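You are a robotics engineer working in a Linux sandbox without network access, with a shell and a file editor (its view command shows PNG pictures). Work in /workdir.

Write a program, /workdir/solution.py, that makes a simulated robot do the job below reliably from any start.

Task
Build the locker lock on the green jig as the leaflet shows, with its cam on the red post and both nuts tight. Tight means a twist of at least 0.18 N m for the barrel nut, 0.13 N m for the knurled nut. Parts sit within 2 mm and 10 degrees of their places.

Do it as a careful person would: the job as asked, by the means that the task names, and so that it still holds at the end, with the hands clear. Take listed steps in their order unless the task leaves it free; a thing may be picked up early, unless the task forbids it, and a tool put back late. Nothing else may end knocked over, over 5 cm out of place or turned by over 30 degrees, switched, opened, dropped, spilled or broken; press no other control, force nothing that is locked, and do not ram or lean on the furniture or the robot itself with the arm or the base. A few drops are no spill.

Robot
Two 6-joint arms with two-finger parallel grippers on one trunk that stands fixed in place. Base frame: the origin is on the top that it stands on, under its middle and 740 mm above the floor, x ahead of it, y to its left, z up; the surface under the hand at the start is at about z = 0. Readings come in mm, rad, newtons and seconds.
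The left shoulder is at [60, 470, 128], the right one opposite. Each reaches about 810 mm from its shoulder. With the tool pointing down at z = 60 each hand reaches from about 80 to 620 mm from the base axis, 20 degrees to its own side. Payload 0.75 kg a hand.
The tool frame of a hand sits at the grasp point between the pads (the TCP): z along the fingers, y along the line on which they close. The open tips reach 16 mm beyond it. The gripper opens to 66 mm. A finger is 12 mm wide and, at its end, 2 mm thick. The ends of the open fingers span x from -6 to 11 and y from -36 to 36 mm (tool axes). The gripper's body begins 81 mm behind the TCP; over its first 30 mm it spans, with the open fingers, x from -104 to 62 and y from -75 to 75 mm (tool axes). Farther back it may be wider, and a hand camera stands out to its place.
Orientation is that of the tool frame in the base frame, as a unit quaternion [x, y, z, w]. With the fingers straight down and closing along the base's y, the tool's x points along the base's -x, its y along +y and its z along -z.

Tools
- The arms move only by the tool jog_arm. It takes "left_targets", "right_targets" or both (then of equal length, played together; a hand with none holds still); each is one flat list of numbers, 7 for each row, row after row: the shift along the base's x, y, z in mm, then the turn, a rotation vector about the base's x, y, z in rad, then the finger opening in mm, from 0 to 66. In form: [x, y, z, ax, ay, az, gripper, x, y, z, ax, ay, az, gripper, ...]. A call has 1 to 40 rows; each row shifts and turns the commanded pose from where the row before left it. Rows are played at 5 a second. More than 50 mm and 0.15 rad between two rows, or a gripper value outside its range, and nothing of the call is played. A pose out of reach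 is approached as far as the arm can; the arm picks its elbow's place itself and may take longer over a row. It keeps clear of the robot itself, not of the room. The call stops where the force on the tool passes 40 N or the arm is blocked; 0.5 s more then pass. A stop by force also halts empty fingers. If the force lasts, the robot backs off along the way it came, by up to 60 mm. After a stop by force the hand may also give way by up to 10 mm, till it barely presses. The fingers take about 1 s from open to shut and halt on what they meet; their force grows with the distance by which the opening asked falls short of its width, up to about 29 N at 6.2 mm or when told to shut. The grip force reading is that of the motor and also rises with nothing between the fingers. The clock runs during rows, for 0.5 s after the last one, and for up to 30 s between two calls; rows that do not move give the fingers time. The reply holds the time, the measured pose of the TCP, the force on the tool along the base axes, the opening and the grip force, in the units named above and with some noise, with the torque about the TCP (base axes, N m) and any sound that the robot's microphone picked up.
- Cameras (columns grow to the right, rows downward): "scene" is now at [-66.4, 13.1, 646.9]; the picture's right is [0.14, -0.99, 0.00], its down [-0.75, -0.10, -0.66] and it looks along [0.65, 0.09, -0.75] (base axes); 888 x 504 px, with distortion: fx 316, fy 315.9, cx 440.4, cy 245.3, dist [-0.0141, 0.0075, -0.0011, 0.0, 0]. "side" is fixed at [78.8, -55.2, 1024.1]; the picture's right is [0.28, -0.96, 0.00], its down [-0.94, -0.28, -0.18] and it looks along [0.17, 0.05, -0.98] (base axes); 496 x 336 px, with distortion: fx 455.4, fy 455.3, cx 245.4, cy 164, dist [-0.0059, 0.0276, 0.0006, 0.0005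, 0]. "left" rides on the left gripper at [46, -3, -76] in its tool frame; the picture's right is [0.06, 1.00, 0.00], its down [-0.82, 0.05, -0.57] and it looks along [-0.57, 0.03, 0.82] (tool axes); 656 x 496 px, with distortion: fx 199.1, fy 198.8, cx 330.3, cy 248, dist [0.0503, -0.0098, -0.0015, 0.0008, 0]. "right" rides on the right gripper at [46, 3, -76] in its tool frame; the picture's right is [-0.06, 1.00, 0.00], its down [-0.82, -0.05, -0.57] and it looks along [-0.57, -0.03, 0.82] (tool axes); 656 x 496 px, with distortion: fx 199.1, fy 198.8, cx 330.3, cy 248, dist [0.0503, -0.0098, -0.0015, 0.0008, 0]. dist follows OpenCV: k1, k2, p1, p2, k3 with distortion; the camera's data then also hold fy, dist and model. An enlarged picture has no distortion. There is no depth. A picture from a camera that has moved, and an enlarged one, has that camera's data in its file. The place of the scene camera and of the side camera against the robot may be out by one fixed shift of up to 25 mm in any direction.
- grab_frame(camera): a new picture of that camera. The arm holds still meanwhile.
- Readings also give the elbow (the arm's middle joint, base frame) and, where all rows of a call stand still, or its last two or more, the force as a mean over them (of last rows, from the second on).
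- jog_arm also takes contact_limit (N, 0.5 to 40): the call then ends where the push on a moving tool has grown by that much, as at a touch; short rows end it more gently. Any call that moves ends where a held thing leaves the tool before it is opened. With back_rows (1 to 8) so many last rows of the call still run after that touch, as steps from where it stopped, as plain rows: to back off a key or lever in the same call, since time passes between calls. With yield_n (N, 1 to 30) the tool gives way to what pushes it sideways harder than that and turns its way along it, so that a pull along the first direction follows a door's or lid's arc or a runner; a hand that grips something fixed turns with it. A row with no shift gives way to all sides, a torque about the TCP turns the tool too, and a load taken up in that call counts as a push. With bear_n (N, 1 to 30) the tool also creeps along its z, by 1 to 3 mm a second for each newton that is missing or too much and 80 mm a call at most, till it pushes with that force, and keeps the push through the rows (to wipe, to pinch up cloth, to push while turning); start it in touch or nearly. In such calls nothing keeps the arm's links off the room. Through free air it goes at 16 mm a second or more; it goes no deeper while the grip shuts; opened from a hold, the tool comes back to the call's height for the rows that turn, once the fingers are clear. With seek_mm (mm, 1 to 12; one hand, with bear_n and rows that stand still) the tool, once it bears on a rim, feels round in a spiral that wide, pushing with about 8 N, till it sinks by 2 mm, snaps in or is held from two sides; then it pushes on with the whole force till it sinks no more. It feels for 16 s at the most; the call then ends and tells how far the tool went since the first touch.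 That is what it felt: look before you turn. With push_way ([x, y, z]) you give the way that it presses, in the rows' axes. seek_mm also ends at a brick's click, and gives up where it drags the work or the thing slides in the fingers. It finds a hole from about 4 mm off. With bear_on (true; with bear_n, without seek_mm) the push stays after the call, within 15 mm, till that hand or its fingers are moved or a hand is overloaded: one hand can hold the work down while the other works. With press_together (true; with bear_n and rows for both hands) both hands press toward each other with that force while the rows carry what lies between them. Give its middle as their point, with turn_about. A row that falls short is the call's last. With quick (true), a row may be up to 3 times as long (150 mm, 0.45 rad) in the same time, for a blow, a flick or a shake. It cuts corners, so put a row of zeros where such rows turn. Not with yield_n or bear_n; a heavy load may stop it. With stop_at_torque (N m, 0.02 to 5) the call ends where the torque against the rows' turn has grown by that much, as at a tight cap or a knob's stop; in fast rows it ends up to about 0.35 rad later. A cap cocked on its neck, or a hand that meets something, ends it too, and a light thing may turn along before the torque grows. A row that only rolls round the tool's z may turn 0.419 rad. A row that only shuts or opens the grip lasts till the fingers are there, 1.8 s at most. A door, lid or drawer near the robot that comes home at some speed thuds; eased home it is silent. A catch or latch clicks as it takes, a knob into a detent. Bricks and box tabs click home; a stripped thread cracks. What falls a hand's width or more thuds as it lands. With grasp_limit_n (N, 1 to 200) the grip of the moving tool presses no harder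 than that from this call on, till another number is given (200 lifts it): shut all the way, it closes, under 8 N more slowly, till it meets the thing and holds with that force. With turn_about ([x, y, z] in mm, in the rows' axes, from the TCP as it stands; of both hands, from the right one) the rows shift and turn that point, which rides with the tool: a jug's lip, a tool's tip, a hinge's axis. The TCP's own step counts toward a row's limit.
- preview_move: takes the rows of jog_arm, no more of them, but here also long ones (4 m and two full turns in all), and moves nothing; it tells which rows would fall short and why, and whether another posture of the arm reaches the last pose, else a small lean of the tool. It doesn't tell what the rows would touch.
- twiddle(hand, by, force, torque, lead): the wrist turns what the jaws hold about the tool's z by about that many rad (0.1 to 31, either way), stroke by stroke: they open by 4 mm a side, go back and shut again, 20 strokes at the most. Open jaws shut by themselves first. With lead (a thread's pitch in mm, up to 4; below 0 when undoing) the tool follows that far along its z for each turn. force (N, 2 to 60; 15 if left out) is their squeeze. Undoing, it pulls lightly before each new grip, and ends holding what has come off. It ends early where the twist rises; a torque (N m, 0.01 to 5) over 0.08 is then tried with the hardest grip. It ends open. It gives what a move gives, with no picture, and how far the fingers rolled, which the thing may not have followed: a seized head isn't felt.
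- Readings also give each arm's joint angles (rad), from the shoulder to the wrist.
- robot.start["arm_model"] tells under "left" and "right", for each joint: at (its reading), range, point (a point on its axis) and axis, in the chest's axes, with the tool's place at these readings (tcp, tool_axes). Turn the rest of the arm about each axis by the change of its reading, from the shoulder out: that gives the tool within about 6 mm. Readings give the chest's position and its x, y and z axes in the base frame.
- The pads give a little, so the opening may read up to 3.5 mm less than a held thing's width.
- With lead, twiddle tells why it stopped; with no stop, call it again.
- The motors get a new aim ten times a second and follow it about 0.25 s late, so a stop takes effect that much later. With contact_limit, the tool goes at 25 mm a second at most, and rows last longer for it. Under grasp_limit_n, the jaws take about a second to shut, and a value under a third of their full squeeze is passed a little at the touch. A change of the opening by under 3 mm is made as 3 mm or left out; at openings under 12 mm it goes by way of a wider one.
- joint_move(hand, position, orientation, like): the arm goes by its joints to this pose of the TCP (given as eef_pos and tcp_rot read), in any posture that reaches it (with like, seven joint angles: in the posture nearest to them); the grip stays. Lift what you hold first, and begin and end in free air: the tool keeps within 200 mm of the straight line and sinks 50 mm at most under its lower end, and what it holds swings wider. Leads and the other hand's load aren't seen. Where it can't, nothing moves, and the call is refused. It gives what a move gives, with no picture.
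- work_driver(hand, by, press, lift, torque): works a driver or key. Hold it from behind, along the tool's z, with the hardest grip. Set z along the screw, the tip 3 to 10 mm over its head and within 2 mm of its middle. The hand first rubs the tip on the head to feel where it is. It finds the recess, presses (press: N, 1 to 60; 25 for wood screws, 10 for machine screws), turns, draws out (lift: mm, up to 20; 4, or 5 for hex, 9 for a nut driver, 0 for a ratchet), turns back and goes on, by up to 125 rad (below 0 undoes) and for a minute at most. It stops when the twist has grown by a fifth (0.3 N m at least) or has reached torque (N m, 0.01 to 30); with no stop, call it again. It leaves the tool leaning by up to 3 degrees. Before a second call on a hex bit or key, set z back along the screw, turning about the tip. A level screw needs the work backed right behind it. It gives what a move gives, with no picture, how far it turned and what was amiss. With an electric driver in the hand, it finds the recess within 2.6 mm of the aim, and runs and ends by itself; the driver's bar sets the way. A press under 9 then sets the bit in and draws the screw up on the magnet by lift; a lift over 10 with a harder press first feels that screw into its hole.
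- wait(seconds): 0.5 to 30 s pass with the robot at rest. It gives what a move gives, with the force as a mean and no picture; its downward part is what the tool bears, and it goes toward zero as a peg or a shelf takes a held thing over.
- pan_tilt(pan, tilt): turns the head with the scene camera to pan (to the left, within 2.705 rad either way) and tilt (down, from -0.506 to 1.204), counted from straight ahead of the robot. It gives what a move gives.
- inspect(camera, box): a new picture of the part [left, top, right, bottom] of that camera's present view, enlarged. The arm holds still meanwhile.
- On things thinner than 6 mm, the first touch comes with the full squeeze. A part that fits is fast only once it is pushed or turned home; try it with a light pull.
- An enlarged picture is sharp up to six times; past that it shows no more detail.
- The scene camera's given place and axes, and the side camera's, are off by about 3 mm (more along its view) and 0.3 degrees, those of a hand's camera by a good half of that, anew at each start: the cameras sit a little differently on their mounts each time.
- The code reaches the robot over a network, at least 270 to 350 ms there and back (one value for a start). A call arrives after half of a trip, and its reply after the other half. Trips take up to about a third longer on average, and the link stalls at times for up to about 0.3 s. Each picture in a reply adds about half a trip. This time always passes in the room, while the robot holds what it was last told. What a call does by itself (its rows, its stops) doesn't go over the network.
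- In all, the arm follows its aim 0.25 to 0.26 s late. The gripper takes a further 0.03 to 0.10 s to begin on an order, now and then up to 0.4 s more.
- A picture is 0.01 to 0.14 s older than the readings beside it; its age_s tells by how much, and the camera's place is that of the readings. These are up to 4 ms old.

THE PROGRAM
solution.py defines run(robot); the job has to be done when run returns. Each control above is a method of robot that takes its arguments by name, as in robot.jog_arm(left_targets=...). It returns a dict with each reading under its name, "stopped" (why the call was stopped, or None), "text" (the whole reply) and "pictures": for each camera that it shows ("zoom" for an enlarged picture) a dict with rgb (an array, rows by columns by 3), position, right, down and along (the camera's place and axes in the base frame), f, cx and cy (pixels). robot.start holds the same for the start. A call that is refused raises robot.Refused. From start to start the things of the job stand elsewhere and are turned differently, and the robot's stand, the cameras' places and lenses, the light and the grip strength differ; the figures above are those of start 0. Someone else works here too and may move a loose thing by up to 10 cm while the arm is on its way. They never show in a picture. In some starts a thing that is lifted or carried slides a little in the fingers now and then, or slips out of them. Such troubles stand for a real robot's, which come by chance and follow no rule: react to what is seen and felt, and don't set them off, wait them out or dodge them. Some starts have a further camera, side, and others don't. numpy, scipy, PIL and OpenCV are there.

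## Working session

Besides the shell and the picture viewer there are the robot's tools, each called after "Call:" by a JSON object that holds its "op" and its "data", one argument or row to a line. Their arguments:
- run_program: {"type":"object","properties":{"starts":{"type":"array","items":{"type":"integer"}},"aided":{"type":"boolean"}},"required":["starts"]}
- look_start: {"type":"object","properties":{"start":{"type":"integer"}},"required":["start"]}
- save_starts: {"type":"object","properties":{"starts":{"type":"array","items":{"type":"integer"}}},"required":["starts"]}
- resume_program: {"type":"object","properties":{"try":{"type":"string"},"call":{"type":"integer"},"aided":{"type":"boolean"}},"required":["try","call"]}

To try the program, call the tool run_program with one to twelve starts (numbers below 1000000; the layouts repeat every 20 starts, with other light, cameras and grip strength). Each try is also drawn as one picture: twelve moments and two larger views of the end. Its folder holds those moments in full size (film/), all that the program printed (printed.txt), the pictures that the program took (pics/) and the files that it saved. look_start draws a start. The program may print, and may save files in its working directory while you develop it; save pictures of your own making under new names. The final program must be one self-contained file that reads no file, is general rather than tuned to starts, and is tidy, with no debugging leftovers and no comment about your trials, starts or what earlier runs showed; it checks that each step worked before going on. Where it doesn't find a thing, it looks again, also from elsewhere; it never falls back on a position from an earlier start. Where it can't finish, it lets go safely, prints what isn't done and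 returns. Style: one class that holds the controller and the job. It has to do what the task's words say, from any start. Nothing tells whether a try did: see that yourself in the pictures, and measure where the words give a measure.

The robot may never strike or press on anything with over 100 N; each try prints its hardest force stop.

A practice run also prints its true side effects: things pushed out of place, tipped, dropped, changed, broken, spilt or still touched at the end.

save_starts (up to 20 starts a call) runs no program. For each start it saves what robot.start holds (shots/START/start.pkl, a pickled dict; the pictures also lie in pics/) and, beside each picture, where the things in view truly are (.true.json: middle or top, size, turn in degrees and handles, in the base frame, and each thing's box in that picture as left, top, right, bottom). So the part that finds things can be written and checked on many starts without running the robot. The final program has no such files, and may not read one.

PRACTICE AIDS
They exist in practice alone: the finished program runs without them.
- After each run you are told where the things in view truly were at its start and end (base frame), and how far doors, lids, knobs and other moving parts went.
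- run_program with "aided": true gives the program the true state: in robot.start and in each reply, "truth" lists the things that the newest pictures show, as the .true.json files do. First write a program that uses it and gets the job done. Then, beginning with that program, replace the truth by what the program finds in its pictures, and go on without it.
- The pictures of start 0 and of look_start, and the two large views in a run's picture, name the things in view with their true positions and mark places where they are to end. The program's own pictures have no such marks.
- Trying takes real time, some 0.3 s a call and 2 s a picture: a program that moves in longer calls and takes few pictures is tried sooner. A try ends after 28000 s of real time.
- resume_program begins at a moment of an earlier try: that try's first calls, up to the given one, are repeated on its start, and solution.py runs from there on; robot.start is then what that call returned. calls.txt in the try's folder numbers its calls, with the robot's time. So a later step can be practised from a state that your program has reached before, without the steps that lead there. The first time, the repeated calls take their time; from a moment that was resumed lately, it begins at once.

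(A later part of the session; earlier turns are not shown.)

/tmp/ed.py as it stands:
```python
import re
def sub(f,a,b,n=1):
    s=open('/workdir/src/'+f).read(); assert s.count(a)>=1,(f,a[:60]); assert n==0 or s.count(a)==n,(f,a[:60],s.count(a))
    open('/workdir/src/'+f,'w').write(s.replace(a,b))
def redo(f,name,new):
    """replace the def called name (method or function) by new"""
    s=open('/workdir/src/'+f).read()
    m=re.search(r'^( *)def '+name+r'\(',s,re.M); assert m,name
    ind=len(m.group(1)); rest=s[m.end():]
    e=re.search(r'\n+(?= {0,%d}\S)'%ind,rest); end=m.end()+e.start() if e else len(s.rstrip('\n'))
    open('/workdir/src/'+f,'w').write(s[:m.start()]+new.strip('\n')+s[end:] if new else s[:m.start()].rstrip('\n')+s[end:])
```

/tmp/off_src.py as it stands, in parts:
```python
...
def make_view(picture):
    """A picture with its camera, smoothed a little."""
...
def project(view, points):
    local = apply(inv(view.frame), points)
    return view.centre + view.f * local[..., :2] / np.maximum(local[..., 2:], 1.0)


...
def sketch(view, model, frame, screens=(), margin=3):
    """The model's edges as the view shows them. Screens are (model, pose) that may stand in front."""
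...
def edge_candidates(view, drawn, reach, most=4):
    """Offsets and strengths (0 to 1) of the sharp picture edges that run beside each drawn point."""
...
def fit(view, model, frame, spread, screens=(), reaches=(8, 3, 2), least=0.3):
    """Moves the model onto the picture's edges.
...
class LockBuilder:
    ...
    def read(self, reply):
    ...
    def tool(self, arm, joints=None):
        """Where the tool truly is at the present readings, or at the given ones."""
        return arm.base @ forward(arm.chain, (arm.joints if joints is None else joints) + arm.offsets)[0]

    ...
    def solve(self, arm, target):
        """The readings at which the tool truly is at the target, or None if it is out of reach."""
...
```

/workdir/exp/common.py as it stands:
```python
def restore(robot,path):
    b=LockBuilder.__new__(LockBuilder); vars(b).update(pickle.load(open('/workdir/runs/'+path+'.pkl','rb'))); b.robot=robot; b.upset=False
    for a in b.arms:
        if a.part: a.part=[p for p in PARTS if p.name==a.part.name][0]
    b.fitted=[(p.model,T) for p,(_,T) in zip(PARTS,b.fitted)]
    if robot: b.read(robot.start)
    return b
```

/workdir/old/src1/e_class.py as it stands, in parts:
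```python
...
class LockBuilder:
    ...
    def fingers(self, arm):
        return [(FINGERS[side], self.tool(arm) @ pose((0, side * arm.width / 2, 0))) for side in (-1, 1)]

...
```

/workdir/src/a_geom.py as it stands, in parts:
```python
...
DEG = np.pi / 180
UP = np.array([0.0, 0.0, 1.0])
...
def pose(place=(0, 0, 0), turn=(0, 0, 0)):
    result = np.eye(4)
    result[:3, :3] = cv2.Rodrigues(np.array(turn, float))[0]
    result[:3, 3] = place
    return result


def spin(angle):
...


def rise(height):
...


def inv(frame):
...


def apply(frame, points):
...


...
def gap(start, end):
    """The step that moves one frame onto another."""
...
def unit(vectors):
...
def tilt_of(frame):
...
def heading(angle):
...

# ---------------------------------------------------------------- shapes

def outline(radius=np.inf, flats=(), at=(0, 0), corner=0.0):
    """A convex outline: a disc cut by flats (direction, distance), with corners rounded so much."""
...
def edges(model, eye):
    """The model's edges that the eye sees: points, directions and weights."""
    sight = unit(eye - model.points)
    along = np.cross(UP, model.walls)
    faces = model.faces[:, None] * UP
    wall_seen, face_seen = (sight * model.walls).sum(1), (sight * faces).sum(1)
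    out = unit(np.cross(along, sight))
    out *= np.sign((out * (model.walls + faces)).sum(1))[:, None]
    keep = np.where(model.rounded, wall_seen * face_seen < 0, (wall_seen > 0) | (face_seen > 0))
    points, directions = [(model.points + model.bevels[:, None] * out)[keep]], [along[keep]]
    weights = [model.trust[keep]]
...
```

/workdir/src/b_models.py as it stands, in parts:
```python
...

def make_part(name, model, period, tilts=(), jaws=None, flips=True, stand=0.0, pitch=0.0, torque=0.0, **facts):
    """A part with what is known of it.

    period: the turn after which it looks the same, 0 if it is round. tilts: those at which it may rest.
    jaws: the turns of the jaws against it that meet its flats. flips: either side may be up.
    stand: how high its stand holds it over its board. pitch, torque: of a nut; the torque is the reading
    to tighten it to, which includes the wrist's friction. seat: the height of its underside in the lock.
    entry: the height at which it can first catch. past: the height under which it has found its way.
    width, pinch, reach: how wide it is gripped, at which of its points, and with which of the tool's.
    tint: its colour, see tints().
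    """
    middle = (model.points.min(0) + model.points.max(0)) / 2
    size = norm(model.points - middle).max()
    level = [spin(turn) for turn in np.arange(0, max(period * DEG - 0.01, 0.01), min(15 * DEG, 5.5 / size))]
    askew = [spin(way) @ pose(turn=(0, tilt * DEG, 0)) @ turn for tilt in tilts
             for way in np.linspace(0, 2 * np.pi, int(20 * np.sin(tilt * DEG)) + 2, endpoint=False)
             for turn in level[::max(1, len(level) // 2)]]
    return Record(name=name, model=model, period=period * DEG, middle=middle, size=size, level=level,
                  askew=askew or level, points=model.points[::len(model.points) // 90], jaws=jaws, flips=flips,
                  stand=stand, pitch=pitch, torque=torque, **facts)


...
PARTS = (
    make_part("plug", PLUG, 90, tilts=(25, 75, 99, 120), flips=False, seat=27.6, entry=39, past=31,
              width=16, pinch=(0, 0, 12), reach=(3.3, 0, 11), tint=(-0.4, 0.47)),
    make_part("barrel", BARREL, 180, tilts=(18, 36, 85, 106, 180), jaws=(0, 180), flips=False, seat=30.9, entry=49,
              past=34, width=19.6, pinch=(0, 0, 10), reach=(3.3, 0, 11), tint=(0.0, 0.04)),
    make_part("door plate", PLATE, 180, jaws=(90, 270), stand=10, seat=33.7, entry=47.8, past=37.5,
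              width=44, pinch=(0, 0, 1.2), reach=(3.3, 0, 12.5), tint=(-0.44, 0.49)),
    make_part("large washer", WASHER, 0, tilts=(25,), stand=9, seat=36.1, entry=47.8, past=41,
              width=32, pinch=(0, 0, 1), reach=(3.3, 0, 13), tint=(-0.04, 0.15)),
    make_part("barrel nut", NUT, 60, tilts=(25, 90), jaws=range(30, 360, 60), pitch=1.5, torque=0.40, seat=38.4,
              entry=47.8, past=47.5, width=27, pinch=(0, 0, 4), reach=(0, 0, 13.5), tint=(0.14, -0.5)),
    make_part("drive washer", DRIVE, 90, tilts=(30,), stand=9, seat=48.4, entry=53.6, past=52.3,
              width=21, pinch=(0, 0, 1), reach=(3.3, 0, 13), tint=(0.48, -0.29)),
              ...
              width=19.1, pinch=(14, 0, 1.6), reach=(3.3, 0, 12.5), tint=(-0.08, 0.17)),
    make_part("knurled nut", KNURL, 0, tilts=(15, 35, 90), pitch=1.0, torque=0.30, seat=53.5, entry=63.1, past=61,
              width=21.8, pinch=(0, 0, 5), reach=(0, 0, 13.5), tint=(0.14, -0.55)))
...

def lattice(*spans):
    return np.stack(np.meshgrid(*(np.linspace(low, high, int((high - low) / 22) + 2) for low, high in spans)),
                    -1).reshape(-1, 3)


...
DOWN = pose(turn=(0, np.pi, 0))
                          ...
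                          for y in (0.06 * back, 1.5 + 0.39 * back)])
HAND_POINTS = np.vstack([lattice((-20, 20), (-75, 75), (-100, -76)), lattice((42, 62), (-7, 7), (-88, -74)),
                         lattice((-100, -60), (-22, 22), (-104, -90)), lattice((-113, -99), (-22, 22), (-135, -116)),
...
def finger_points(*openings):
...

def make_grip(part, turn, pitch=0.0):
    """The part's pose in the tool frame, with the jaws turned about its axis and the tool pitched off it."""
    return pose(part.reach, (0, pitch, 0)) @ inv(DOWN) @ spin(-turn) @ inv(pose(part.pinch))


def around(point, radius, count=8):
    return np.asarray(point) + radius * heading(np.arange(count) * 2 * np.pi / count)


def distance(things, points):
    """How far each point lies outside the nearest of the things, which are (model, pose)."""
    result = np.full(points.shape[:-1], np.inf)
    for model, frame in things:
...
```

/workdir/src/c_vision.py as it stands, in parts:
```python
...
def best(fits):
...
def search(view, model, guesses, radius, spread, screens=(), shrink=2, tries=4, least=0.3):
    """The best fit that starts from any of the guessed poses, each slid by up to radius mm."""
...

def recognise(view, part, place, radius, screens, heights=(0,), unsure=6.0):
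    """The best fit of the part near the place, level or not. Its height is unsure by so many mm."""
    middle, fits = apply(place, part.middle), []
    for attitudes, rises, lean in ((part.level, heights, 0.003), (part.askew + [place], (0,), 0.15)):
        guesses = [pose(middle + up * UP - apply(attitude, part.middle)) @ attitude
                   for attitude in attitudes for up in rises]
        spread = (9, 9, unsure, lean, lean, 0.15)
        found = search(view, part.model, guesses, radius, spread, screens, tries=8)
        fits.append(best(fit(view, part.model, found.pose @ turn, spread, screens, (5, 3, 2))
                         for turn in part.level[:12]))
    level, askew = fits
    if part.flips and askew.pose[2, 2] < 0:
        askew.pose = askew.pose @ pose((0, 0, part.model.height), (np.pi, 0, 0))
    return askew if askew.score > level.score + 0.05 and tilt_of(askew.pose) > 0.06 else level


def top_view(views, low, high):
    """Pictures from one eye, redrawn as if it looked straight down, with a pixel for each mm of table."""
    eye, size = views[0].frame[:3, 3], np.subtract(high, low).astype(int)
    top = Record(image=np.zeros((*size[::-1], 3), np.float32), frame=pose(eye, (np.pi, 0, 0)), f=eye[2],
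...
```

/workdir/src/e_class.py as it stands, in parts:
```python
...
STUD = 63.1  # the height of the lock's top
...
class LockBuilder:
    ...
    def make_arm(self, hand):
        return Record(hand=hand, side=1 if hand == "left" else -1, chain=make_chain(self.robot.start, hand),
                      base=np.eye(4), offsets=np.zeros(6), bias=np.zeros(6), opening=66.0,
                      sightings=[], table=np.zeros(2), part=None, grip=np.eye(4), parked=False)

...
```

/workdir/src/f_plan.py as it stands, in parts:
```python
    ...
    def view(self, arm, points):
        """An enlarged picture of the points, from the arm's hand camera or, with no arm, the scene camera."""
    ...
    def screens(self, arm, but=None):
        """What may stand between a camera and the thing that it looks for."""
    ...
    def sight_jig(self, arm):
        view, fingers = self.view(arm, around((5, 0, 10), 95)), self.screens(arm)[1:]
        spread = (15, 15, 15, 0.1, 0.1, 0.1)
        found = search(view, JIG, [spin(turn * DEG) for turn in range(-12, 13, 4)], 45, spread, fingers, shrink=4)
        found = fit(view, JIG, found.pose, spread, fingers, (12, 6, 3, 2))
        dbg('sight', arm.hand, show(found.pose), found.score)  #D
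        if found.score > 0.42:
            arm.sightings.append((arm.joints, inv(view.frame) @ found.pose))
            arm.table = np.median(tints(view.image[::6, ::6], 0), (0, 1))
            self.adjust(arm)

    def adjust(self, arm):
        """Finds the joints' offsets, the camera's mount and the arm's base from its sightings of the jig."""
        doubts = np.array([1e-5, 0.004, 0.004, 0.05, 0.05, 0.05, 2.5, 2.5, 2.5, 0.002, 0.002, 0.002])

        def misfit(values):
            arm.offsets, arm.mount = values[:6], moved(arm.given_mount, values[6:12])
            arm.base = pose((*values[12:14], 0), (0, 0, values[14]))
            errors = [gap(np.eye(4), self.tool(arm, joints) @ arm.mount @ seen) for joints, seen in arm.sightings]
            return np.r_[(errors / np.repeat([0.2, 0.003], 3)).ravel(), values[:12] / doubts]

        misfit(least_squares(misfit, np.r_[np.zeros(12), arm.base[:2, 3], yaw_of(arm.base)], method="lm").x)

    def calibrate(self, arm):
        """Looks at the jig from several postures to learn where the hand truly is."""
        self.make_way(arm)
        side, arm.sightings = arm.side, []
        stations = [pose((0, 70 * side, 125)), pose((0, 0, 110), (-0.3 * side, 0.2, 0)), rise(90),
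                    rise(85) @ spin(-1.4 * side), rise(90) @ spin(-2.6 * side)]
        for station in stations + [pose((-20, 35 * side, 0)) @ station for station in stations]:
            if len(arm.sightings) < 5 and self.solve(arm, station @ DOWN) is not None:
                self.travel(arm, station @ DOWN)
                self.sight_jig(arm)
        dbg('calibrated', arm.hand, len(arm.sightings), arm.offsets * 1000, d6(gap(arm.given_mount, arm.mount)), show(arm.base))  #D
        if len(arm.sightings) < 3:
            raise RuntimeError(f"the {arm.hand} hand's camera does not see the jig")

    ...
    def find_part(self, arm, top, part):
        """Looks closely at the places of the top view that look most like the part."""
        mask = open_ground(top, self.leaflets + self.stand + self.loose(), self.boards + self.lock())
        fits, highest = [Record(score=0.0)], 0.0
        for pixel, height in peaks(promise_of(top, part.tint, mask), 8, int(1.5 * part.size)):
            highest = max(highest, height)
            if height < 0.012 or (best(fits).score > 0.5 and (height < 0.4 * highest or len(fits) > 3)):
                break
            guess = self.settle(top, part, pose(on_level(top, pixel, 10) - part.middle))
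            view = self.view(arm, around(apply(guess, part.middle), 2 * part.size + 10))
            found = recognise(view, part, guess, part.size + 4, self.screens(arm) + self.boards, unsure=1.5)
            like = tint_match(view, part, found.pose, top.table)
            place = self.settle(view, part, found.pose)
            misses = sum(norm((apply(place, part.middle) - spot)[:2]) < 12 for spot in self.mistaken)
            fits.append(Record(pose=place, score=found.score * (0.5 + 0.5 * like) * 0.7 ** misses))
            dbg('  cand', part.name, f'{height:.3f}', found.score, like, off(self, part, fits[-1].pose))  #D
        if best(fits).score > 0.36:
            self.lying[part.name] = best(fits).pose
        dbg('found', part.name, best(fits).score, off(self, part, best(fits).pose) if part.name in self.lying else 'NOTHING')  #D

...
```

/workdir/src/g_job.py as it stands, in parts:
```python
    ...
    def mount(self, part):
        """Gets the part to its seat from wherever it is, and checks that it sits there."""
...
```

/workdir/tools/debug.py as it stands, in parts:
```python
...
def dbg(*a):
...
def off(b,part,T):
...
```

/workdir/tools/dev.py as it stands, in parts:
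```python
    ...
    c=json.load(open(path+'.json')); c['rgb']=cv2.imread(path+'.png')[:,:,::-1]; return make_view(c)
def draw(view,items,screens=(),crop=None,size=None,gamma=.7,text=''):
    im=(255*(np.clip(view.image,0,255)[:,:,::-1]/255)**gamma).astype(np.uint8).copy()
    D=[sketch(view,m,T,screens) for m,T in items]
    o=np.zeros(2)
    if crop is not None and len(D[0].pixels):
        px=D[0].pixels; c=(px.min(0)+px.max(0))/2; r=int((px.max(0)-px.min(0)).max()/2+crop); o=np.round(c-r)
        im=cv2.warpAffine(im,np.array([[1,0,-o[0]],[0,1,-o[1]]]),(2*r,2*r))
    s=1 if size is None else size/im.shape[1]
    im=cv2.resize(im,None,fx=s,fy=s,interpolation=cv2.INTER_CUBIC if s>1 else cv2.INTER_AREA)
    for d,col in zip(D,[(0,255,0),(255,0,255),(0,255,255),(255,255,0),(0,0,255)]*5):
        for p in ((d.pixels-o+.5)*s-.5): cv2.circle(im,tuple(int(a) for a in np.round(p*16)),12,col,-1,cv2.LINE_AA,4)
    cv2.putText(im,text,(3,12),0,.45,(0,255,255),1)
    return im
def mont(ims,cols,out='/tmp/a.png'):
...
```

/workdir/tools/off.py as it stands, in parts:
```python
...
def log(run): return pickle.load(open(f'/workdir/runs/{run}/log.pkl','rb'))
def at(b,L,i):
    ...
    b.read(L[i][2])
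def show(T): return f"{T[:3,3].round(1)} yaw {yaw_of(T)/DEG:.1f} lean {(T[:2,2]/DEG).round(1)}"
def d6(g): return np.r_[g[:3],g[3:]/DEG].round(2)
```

```bash
cd /workdir && cat >> tools/off.py <<'E'
import json,cv2
def load(path):
    path=path.replace('.png','').replace('.json','')
    c=json.load(open(path+'.json')); c['rgb']=cv2.imread(path+'.png')[:,:,::-1]; return make_view(c)
def zooms(run,L):
    """call number -> picture file"""
    F=sorted(glob.glob(f'/workdir/runs/{run}/pics/*_zoom.png'),key=lambda f:int(os.path.basename(f).split('_')[0]))
    return dict(zip([i for i,l in enumerate(L) if l[0]=='inspect'],F))
def view_at(b,L,Z,i):
    at(b,L,i); cam=L[i][1]['camera']; arm=next((a for a in b.arms if a.hand==cam),None)
    v=load(Z[i]); v.frame=b.tool(arm)@arm.mount if arm else b.scene_base@b.head
    return v,arm
_d=open('/workdir/tools/dev.py').read(); exec(_d[_d.index('def draw'):_d.index('def show')])
E
cat > /tmp/t.py <<'E'
exec(open('/workdir/tools/off.py').read())
ims=[]
for run,i in (('024_start4',31),('024_start6',31)):
    L=log(run); Z=zooms(run,L); b=restore(None,run+'/plug'); print(len(Z),sum(l[0]=='inspect' for l in L))
    v,arm=view_at(b,L,Z,i); v.frame=arm.mount; print(arm.hand,arm.width,v.f)
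    im=(255*(v.image[:,:,::-1]/255)**.6).astype(np.uint8).copy()
    for p in project(v,np.array([(x,s*(y+arm.width/2),16-k) for s in(-1,1) for k in range(0,50) for x in (-1.7-.39*k,8.2+.28*k) for y in (.06*k,1.5+.39*k)])): cv2.circle(im,tuple(int(a) for a in p*16),12,(0,255,0),-1,cv2.LINE_AA,4)
    ims.append(im)
mont(ims,2,'/tmp/m.jpg')
E
python /tmp/t.py
```

```text
121 121
right 66.0 373.7
130 130
right 66.0 371.3
```

View /tmp/m.jpg

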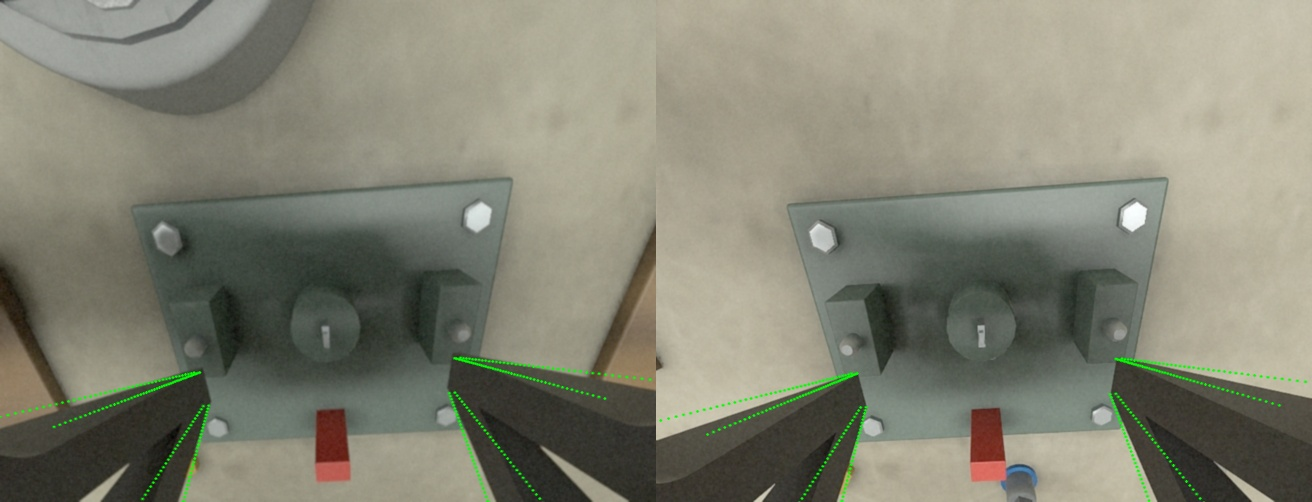

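```bash
cd /workdir && cat > /tmp/e.py <<'E'
exec(open('/workdir/tools/ed.py').read())
sub('a_geom.py','''points, directions and weights."""
''','''points, directions and weights. One without prisms is all wire."""
    if not model.prisms:
        return model.points, model.directions, np.ones(len(model.points))
''')
E
python /tmp/e.py; cat > /tmp/t.py <<'E'
exec(open('/workdir/tools/off.py').read())
def tips(p):
    xa,xb,ya,yb,sa,sb=p
    lines=[((xb+1,yb,16),(xa-1,ya,16),10),((xa+.28,1.5+sa,15),(xa+.28*12,1.5+sa*12,4),12),((xb-.39,yb+sb,15),(xb-.39*12,yb+sb*12,4),12)]
    P=[];D=[]
    for s in (-1,1):
        for a,c,n in lines:
            a,c=(np.add(x,(0,33,0))*(1,s,1) for x in (a,c)); P.append(np.linspace(a,c,n)); D.append(np.tile(unit(c-a),(n,1)))
    return Record(prisms=(),points=np.vstack(P),directions=np.vstack(D))
V=[]
for s in (0,1,2,4,6,7,8,9,10,11):
    run=f'024_start{s}'; L=log(run); Z=zooms(run,L); b=restore(None,run+'/plug')
    for i in [i for i in Z if L[i][1]['camera']!='scene'][:10]:
        v,arm=view_at(b,L,Z,i); v.frame=arm.mount.copy(); v.image=v.image.astype(np.float32); v.tag=(s,arm.hand); V.append(v)
p=np.array([8.2,-1.7,0,0,.39,.06]); sp=(3,3,3,1e-4,1e-4,1e-4)
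for it in range(6):
    M=tips(p); H=np.eye(6)*1e-2; g=np.zeros(6); R=[]
    for v in V:
        r=fit(v,M,np.eye(4),sp,(),(12,5,2)); R.append(r)
        d=sketch(v,M,r.pose)
        if len(d.points)<len(M.points): continue
        pl,st=edge_candidates(v,d,5); wd=max(1,3-it); Lk=st*np.exp(-.5*(pl/wd)**2); sh=Lk/(.15+Lk.sum(1,keepdims=True))*st; w=sh.sum(1); y=(sh*pl).sum(1)
        K=np.array([((project(v,apply(r.pose,tips(p+1e-4*e).points))-d.pixels)*d.across).sum(1)/1e-4 for e in np.eye(6)]).T
        H+=K.T*w@K; g+=K.T@y
    p=p+np.linalg.solve(H,g); print(p.round(3).tolist(),np.median([r.score for r in R]),np.median([r.pose[:3,3] for r in R],0))
for k in range(0,100,5): 
    T=np.array([r.pose[:3,3] for r in R[k:k+5]]); print(V[k].tag,np.median(T,0),T.std(0),np.array([r.score for r in R[k:k+5]]))
E
python /tmp/t.py
```

```text
[8.231, -1.493, -0.066, -0.109, 0.159, 0.111] 0.6068764060184499 [ 0.08 -0.01 -0.14]
[8.197, -1.636, -0.043, -0.087, 0.173, 0.114] 0.891123423794965 [ 0.18  0.01 -0.04]
[8.265, -1.688, -0.036, -0.076, 0.133, 0.114] 0.8940569609117907 [ 0.21  0.01 -0.04]
[8.265, -1.701, -0.035, -0.074, 0.134, 0.115] 0.8957355188445423 [ 0.21  0.01 -0.04]
[8.265, -1.703, -0.036, -0.075, 0.134, 0.115] 0.8954827372855098 [ 0.21  0.01 -0.04]
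[8.265, -1.703, -0.037, -0.075, 0.134, 0.115] 0.895270389018729 [ 0.21  0.01 -0.04]
(0, 'left') [ 0.39 -0.07 -0.43] [0.01 0.01 0.1 ] [0.89 0.89 0.93 0.93 0.94]
(0, 'right') [0.11 0.29 0.16] [0.02 0.02 0.05] [0.91 0.88 0.88 0.89 0.89]
(1, 'left') [ 0.13 -0.14 -0.11] [0.01 0.02 0.05] [0.92 0.85 0.95 0.92 0.96]
(1, 'right') [ 0.17  0.1  -0.18] [0.01 0.01 0.02] [0.95 0.89 0.95 0.93 0.95]
(2, 'left') [ 0.16 -0.12  0.24] [0.01 0.01 0.08] [0.9  0.8  0.92 0.9  0.92]
(2, 'right') [-0.03  0.05 -0.23] [0.02 0.02 0.04] [0.93 0.83 0.92 0.89 0.92]
(4, 'left') [ 0.23 -0.13 -0.07] [0.01 0.01 0.11] [0.9  0.81 0.91 0.9  0.92]
(4, 'right') [0.27 0.17 2.39] [0.01 0.03 0.06] [0.89 0.78 0.84 0.86 0.83]
(6, 'left') [ 0.23 -0.12 -0.79] [0.03 0.02 0.05] [0.92 0.81 0.89 0.88 0.9 ]
(6, 'right') [0.02 0.2  0.04] [0.   0.01 0.03] [0.86 0.85 0.9  0.89 0.9 ]
(7, 'left') [ 0.09 -0.09  0.04] [0.02 0.01 0.02] [0.97 0.88 0.95 0.94 0.95]
(7, 'right') [ 0.29 -0.06 -0.68] [0.01 0.01 0.04] [0.96 0.88 0.94 0.94 0.94]
(8, 'left') [ 0.38 -0.12 -0.09] [0.02 0.02 0.07] [0.88 0.72 0.86 0.86 0.86]
(8, 'right') [0.24 0.15 0.5 ] [0.01 0.02 0.06] [0.84 0.83 0.91 0.91 0.92]
(9, 'left') [ 0.18 -0.13  0.23] [0.01 0.02 0.04] [0.89 0.8  0.91 0.9  0.91]
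(9, 'right') [ 0.29  0.23 -0.01] [0.02 0.01 0.05] [0.93 0.86 0.88 0.9  0.88]
(10, 'left') [ 0.32  0.12 -0.1 ] [0.02 0.01 0.05] [0.78 0.75 0.89 0.87 0.91]
(10, 'right') [0.09 0.32 0.18] [0.04 0.02 0.07] [0.81 0.73 0.83 0.82 0.83]
(11, 'left') [ 0.27 -0.06 -0.4 ] [0.01 0.02 0.03] [0.96 0.87 0.94 0.95 0.96]
(11, 'right') [ 0.2   0.14 -0.27] [0.01 0.01 0.07] [0.89 0.84 0.91 0.93 0.93]
```

```bash
cd /workdir
cat > /tmp/e.py <<'E'
exec(open('/workdir/tools/ed.py').read())
f='b_models.py'
sub(f,'''    askew = [spin(way) @ pose(turn=(0, tilt * DEG, 0)) @ turn for tilt in tilts
             for way in np.linspace(0, 2 * np.pi, int(20 * np.sin(tilt * DEG)) + 2, endpoint=False)
''','''    askew = [pose(turn=lean) @ turn for tilt in np.multiply(tilts, DEG)
             for lean in around((0, 0, 0), tilt, 4 * int(4.5 * np.sin(tilt) + 1))
''')
sub(f,"askew=askew or level,","askew=askew,")
sub(f,'''def around(point, radius, count=8):
    return np.asarray(point) + radius * heading(np.arange(count) * 2 * np.pi / count)


''','')
sub('a_geom.py','''

# ---------------------------------------------------------------- shapes''','''

def around(point, radius, count=8):
    return np.asarray(point) + radius * heading(np.arange(count) * 2 * np.pi / count)


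# ---------------------------------------------------------------- shapes''')
sub(f,'def make_part(name, model, period, tilts=(),','def make_part(name, model, period, tilts=(14, 28, 43, 60, 80),')
sub(f,'WASHER, 0, tilts=(25,),','WASHER, 0,')
sub(f,'DRIVE, 90, tilts=(30,),','DRIVE, 90,')
sub(f,'NUT, 60, tilts=(25, 90)','NUT, 60, tilts=(20, 42, 66, 90)')
sub(f,'KNURL, 0, tilts=(15, 35, 90)','KNURL, 0, tilts=(15, 35, 62, 90)')
sub(f,'tilts=(18, 36, 85, 106, 180)','tilts=(18, 36, 60, 85, 106, 130, 155, 180)')
sub(f,'tilts=(25, 75, 99, 120)','tilts=(25, 52, 75, 99, 120)')
sub(f,'''HAND_POINTS =''','''# The edges of the open fingers' ends that the hand camera sees against the background.
FINGERTIPS = wires([np.multiply(line, (1, side, 1)) for side in (-1, 1) for line in (
    ((-0.5, 32.93, 16), (7.5, 32.96, 16)), ((8.75, 34.63, 15), (11.83, 36.11, 4)),
    ((-1.88, 33.04, 15), (-6.17, 34.3, 4)))])
HAND_POINTS =''')
sub(f,'''def lattice(''','''def wires(lines):
    """A model of straight edges, each given by its two ends."""
    return Record(prisms=(), points=np.vstack([np.linspace(*line, 12) for line in lines]),
                  directions=np.repeat([unit(end - start) for start, end in lines], 12, 0))


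def lattice(''')
redo(f,'make_grip','''
def make_grip(part, turn, pitch=0.0):
    """The part's pose in the tool frame, with the jaws turned about its axis and the tool pitched off it."""
    corner = np.clip(6 * pitch, -3, 3)
    return pose(np.add(part.reach, (corner, 0, 0)), (0, pitch, 0)) @ inv(DOWN) @ spin(-turn) @ inv(pose(part.pinch))
''')
redo('c_vision.py','recognise','''
def recognise(view, part, place, radius, screens, heights=(0,), unsure=6.0):
    """The best fit of the part near the place, level or not. Its height is unsure by so many mm."""
    def attempt(attitudes, rises, lean, shrink):
        guesses = [pose(apply(place - attitude, part.middle) + up * UP) @ attitude
                   for attitude in attitudes for up in rises]
        spread = (9, 9, unsure, lean, lean, 0.15)
        found = search(view, part.model, guesses, radius, spread, screens, shrink, tries=4 * shrink)
        return best(fit(view, part.model, found.pose @ turn, spread, screens, (5, 3, 2)) for turn in part.level[:12])

    level = attempt(part.level, heights, 0.003, 2)
    if level.score > 0.8:
        return level
    askew = attempt([place] + [level.pose @ attitude for attitude in part.askew],
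                    heights if part.size > 25 else (0,), 0.15, 3)
    if part.flips and askew.pose[2, 2] < 0:
        askew.pose = askew.pose @ pose((0, 0, part.model.height), (np.pi, 0, 0))
    return askew if askew.score > level.score + 0.05 and tilt_of(askew.pose) > 0.06 else level
''')
f='f_plan.py'
sub(f,'''            arm.table = np.median''','''            tips = search(view, FINGERTIPS, [self.tool(arm)], 8, (3, 3, 3, 1e-4, 1e-4, 1e-4))
            dbg('sight tips', tips.score, d6(gap(self.tool(arm), tips.pose))[:3])  #D
            if tips.score > 0.65:
                arm.tips.append((inv(view.frame) @ tips.pose)[:3, 3])
            arm.table = np.median''')
sub(f,'''            return np.r_[(errors / np.repeat([0.2, 0.003], 3)).ravel(), values[:12] / doubts]''','''            tips = apply(arm.mount, np.median(arm.tips, 0)) / (0.15, 0.15, 0.25) if arm.tips else []
            return np.r_[(errors / np.repeat([0.2, 0.003], 3)).ravel(), tips, values[:12] / doubts]''')
sub(f,"base from its sightings of the jig.","base from how it saw jig and fingers.")
sub(f,"side, arm.sightings = arm.side, []","side, arm.sightings, arm.opening = arm.side, [], 66.0")
sub('e_class.py',"sightings=[], ","sightings=[], tips=[], ")
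E
python /tmp/e.py; cat > /tmp/t.py <<'E'
exec(open('/workdir/tools/off.py').read())
import time,re
g=make_grip(PARTS[1],0,50*DEG); print('lowest',apply(inv(g),finger_points(20))[:,2].min(),[len(p.askew) for p in PARTS])
ims=[]
for run,part,name in (('024_start2',PARTS[2],'door_plate'),('024_start7',PARTS[6],'cam')):
    L=log(run); Z=zooms(run,L); b=restore(None,run+'/'+name); b.lying.pop(part.name); n=0; on=False
    for l in open(f'/workdir/runs/{run}/debug.txt'):
        on|='left the tool' in l
        m=re.match(r'\[(\d+)\] (look|search lock) '+part.name+r' ([\d.]+) .*?\[([^]]*)\] yaw (\S+) lean \[[^]]*\] (\[[^]]*\])?',l)
        if on and m and int(m[1]) in Z and n<6:
            n+=1; v,arm=view_at(b,L,Z,int(m[1])); t=time.time()
            if m[2]=='look': r=recognise(v,part,pose(np.array(m[4].split(),float)-np.array(m[6][1:-1].split(),float),(0,0,float(m[5])*DEG)),18,b.screens(arm)+b.boards,(-8,0,8))
            else: r=recognise(v,part,rise(part.entry),12,b.screens(arm),np.arange(part.seat,STUD+2,7)-part.entry)
            print(m[1],m[2],m[3],'->',round(r.score,2),show(r.pose),round(time.time()-t,1)); ims.append(draw(v,[(part.model,r.pose)],b.screens(arm),20,220))
mont(ims,6,'/tmp/m.jpg')
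E
python /tmp/t.py
```

```text
lowest 5.330577509641245 [160, 208, 216, 72, 128, 144, 216, 56]
175 search lock 0.68 -> 0.75 [-2.8 -0.2 43.1] yaw 178.3 lean [-35.8  -0.1] 6.3
177 search lock 0.63 -> 0.64 [ 0.5  1.9 30.6] yaw 178.5 lean [ 0.  -0.1] 6.5
179 look 0.64 -> 0.71 [-2.6  3.4 15. ] yaw -1.4 lean [-8.  -1.2] 4.4
184 search lock 0.64 -> 0.76 [-3.1 -0.3 43.2] yaw 178.3 lean [-35.6  -0.1] 6.4
186 search lock 0.67 -> 0.67 [ 0.4  1.6 29.6] yaw -1.4 lean [-0.  -0.1] 6.0
188 look 0.54 -> 0.73 [-1.9  2.9 17.5] yaw -1.4 lean [-9. -1.] 4.1
378 look 0.50 -> 0.66 [-105.9 -286.8    2.7] yaw 55.9 lean [-46.7 -22.2] 3.7
380 look 0.51 -> 0.73 [  -5.5 -257.    20.5] yaw -154.5 lean [-4.4 26.3] 3.8
383 look 0.54 -> 0.89 [ -78.7 -286.5   16.8] yaw 24.6 lean [ 12.4 -25.8] 3.7
414 look 0.37 -> 0.91 [ -80.1 -286.5   15.8] yaw 24.7 lean [ 12.4 -25.7] 3.8
436 look 0.49 -> 0.88 [ -78.6 -286.5   16.5] yaw 24.6 lean [ 12.3 -25.8] 3.7
505 look 0.37 -> 0.91 [ -80.  -286.3   15.8] yaw 24.7 lean [ 12.3 -25.8] 3.8
```

View /tmp/m.jpg

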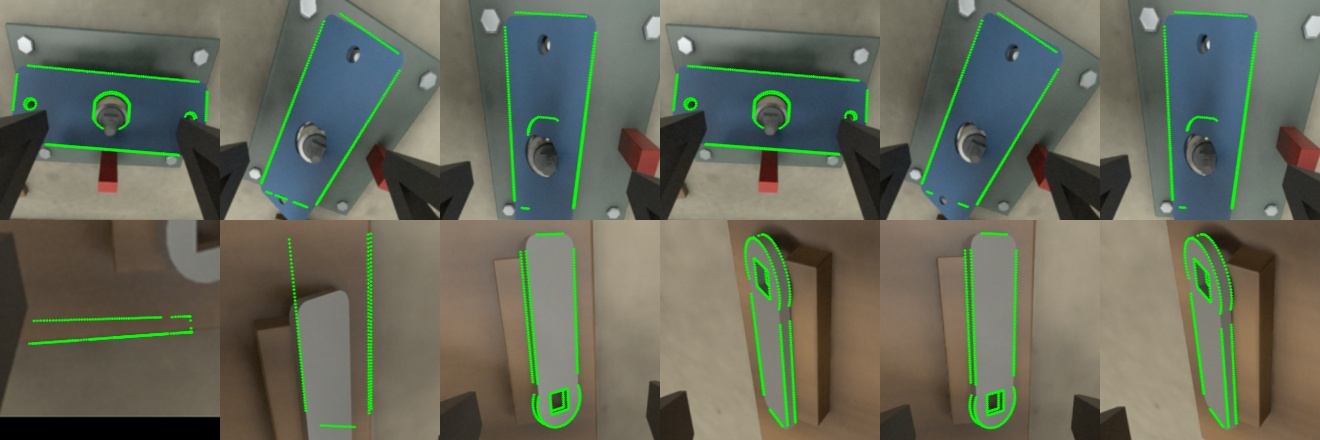

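```bash
cd /workdir && wc -l src/*.py
```

```text
  251 src/a_geom.py
  152 src/b_models.py
  259 src/c_vision.py
   41 src/d_arm.py
  186 src/e_class.py
  272 src/f_plan.py
  566 src/g_job.py
 1727 total
```

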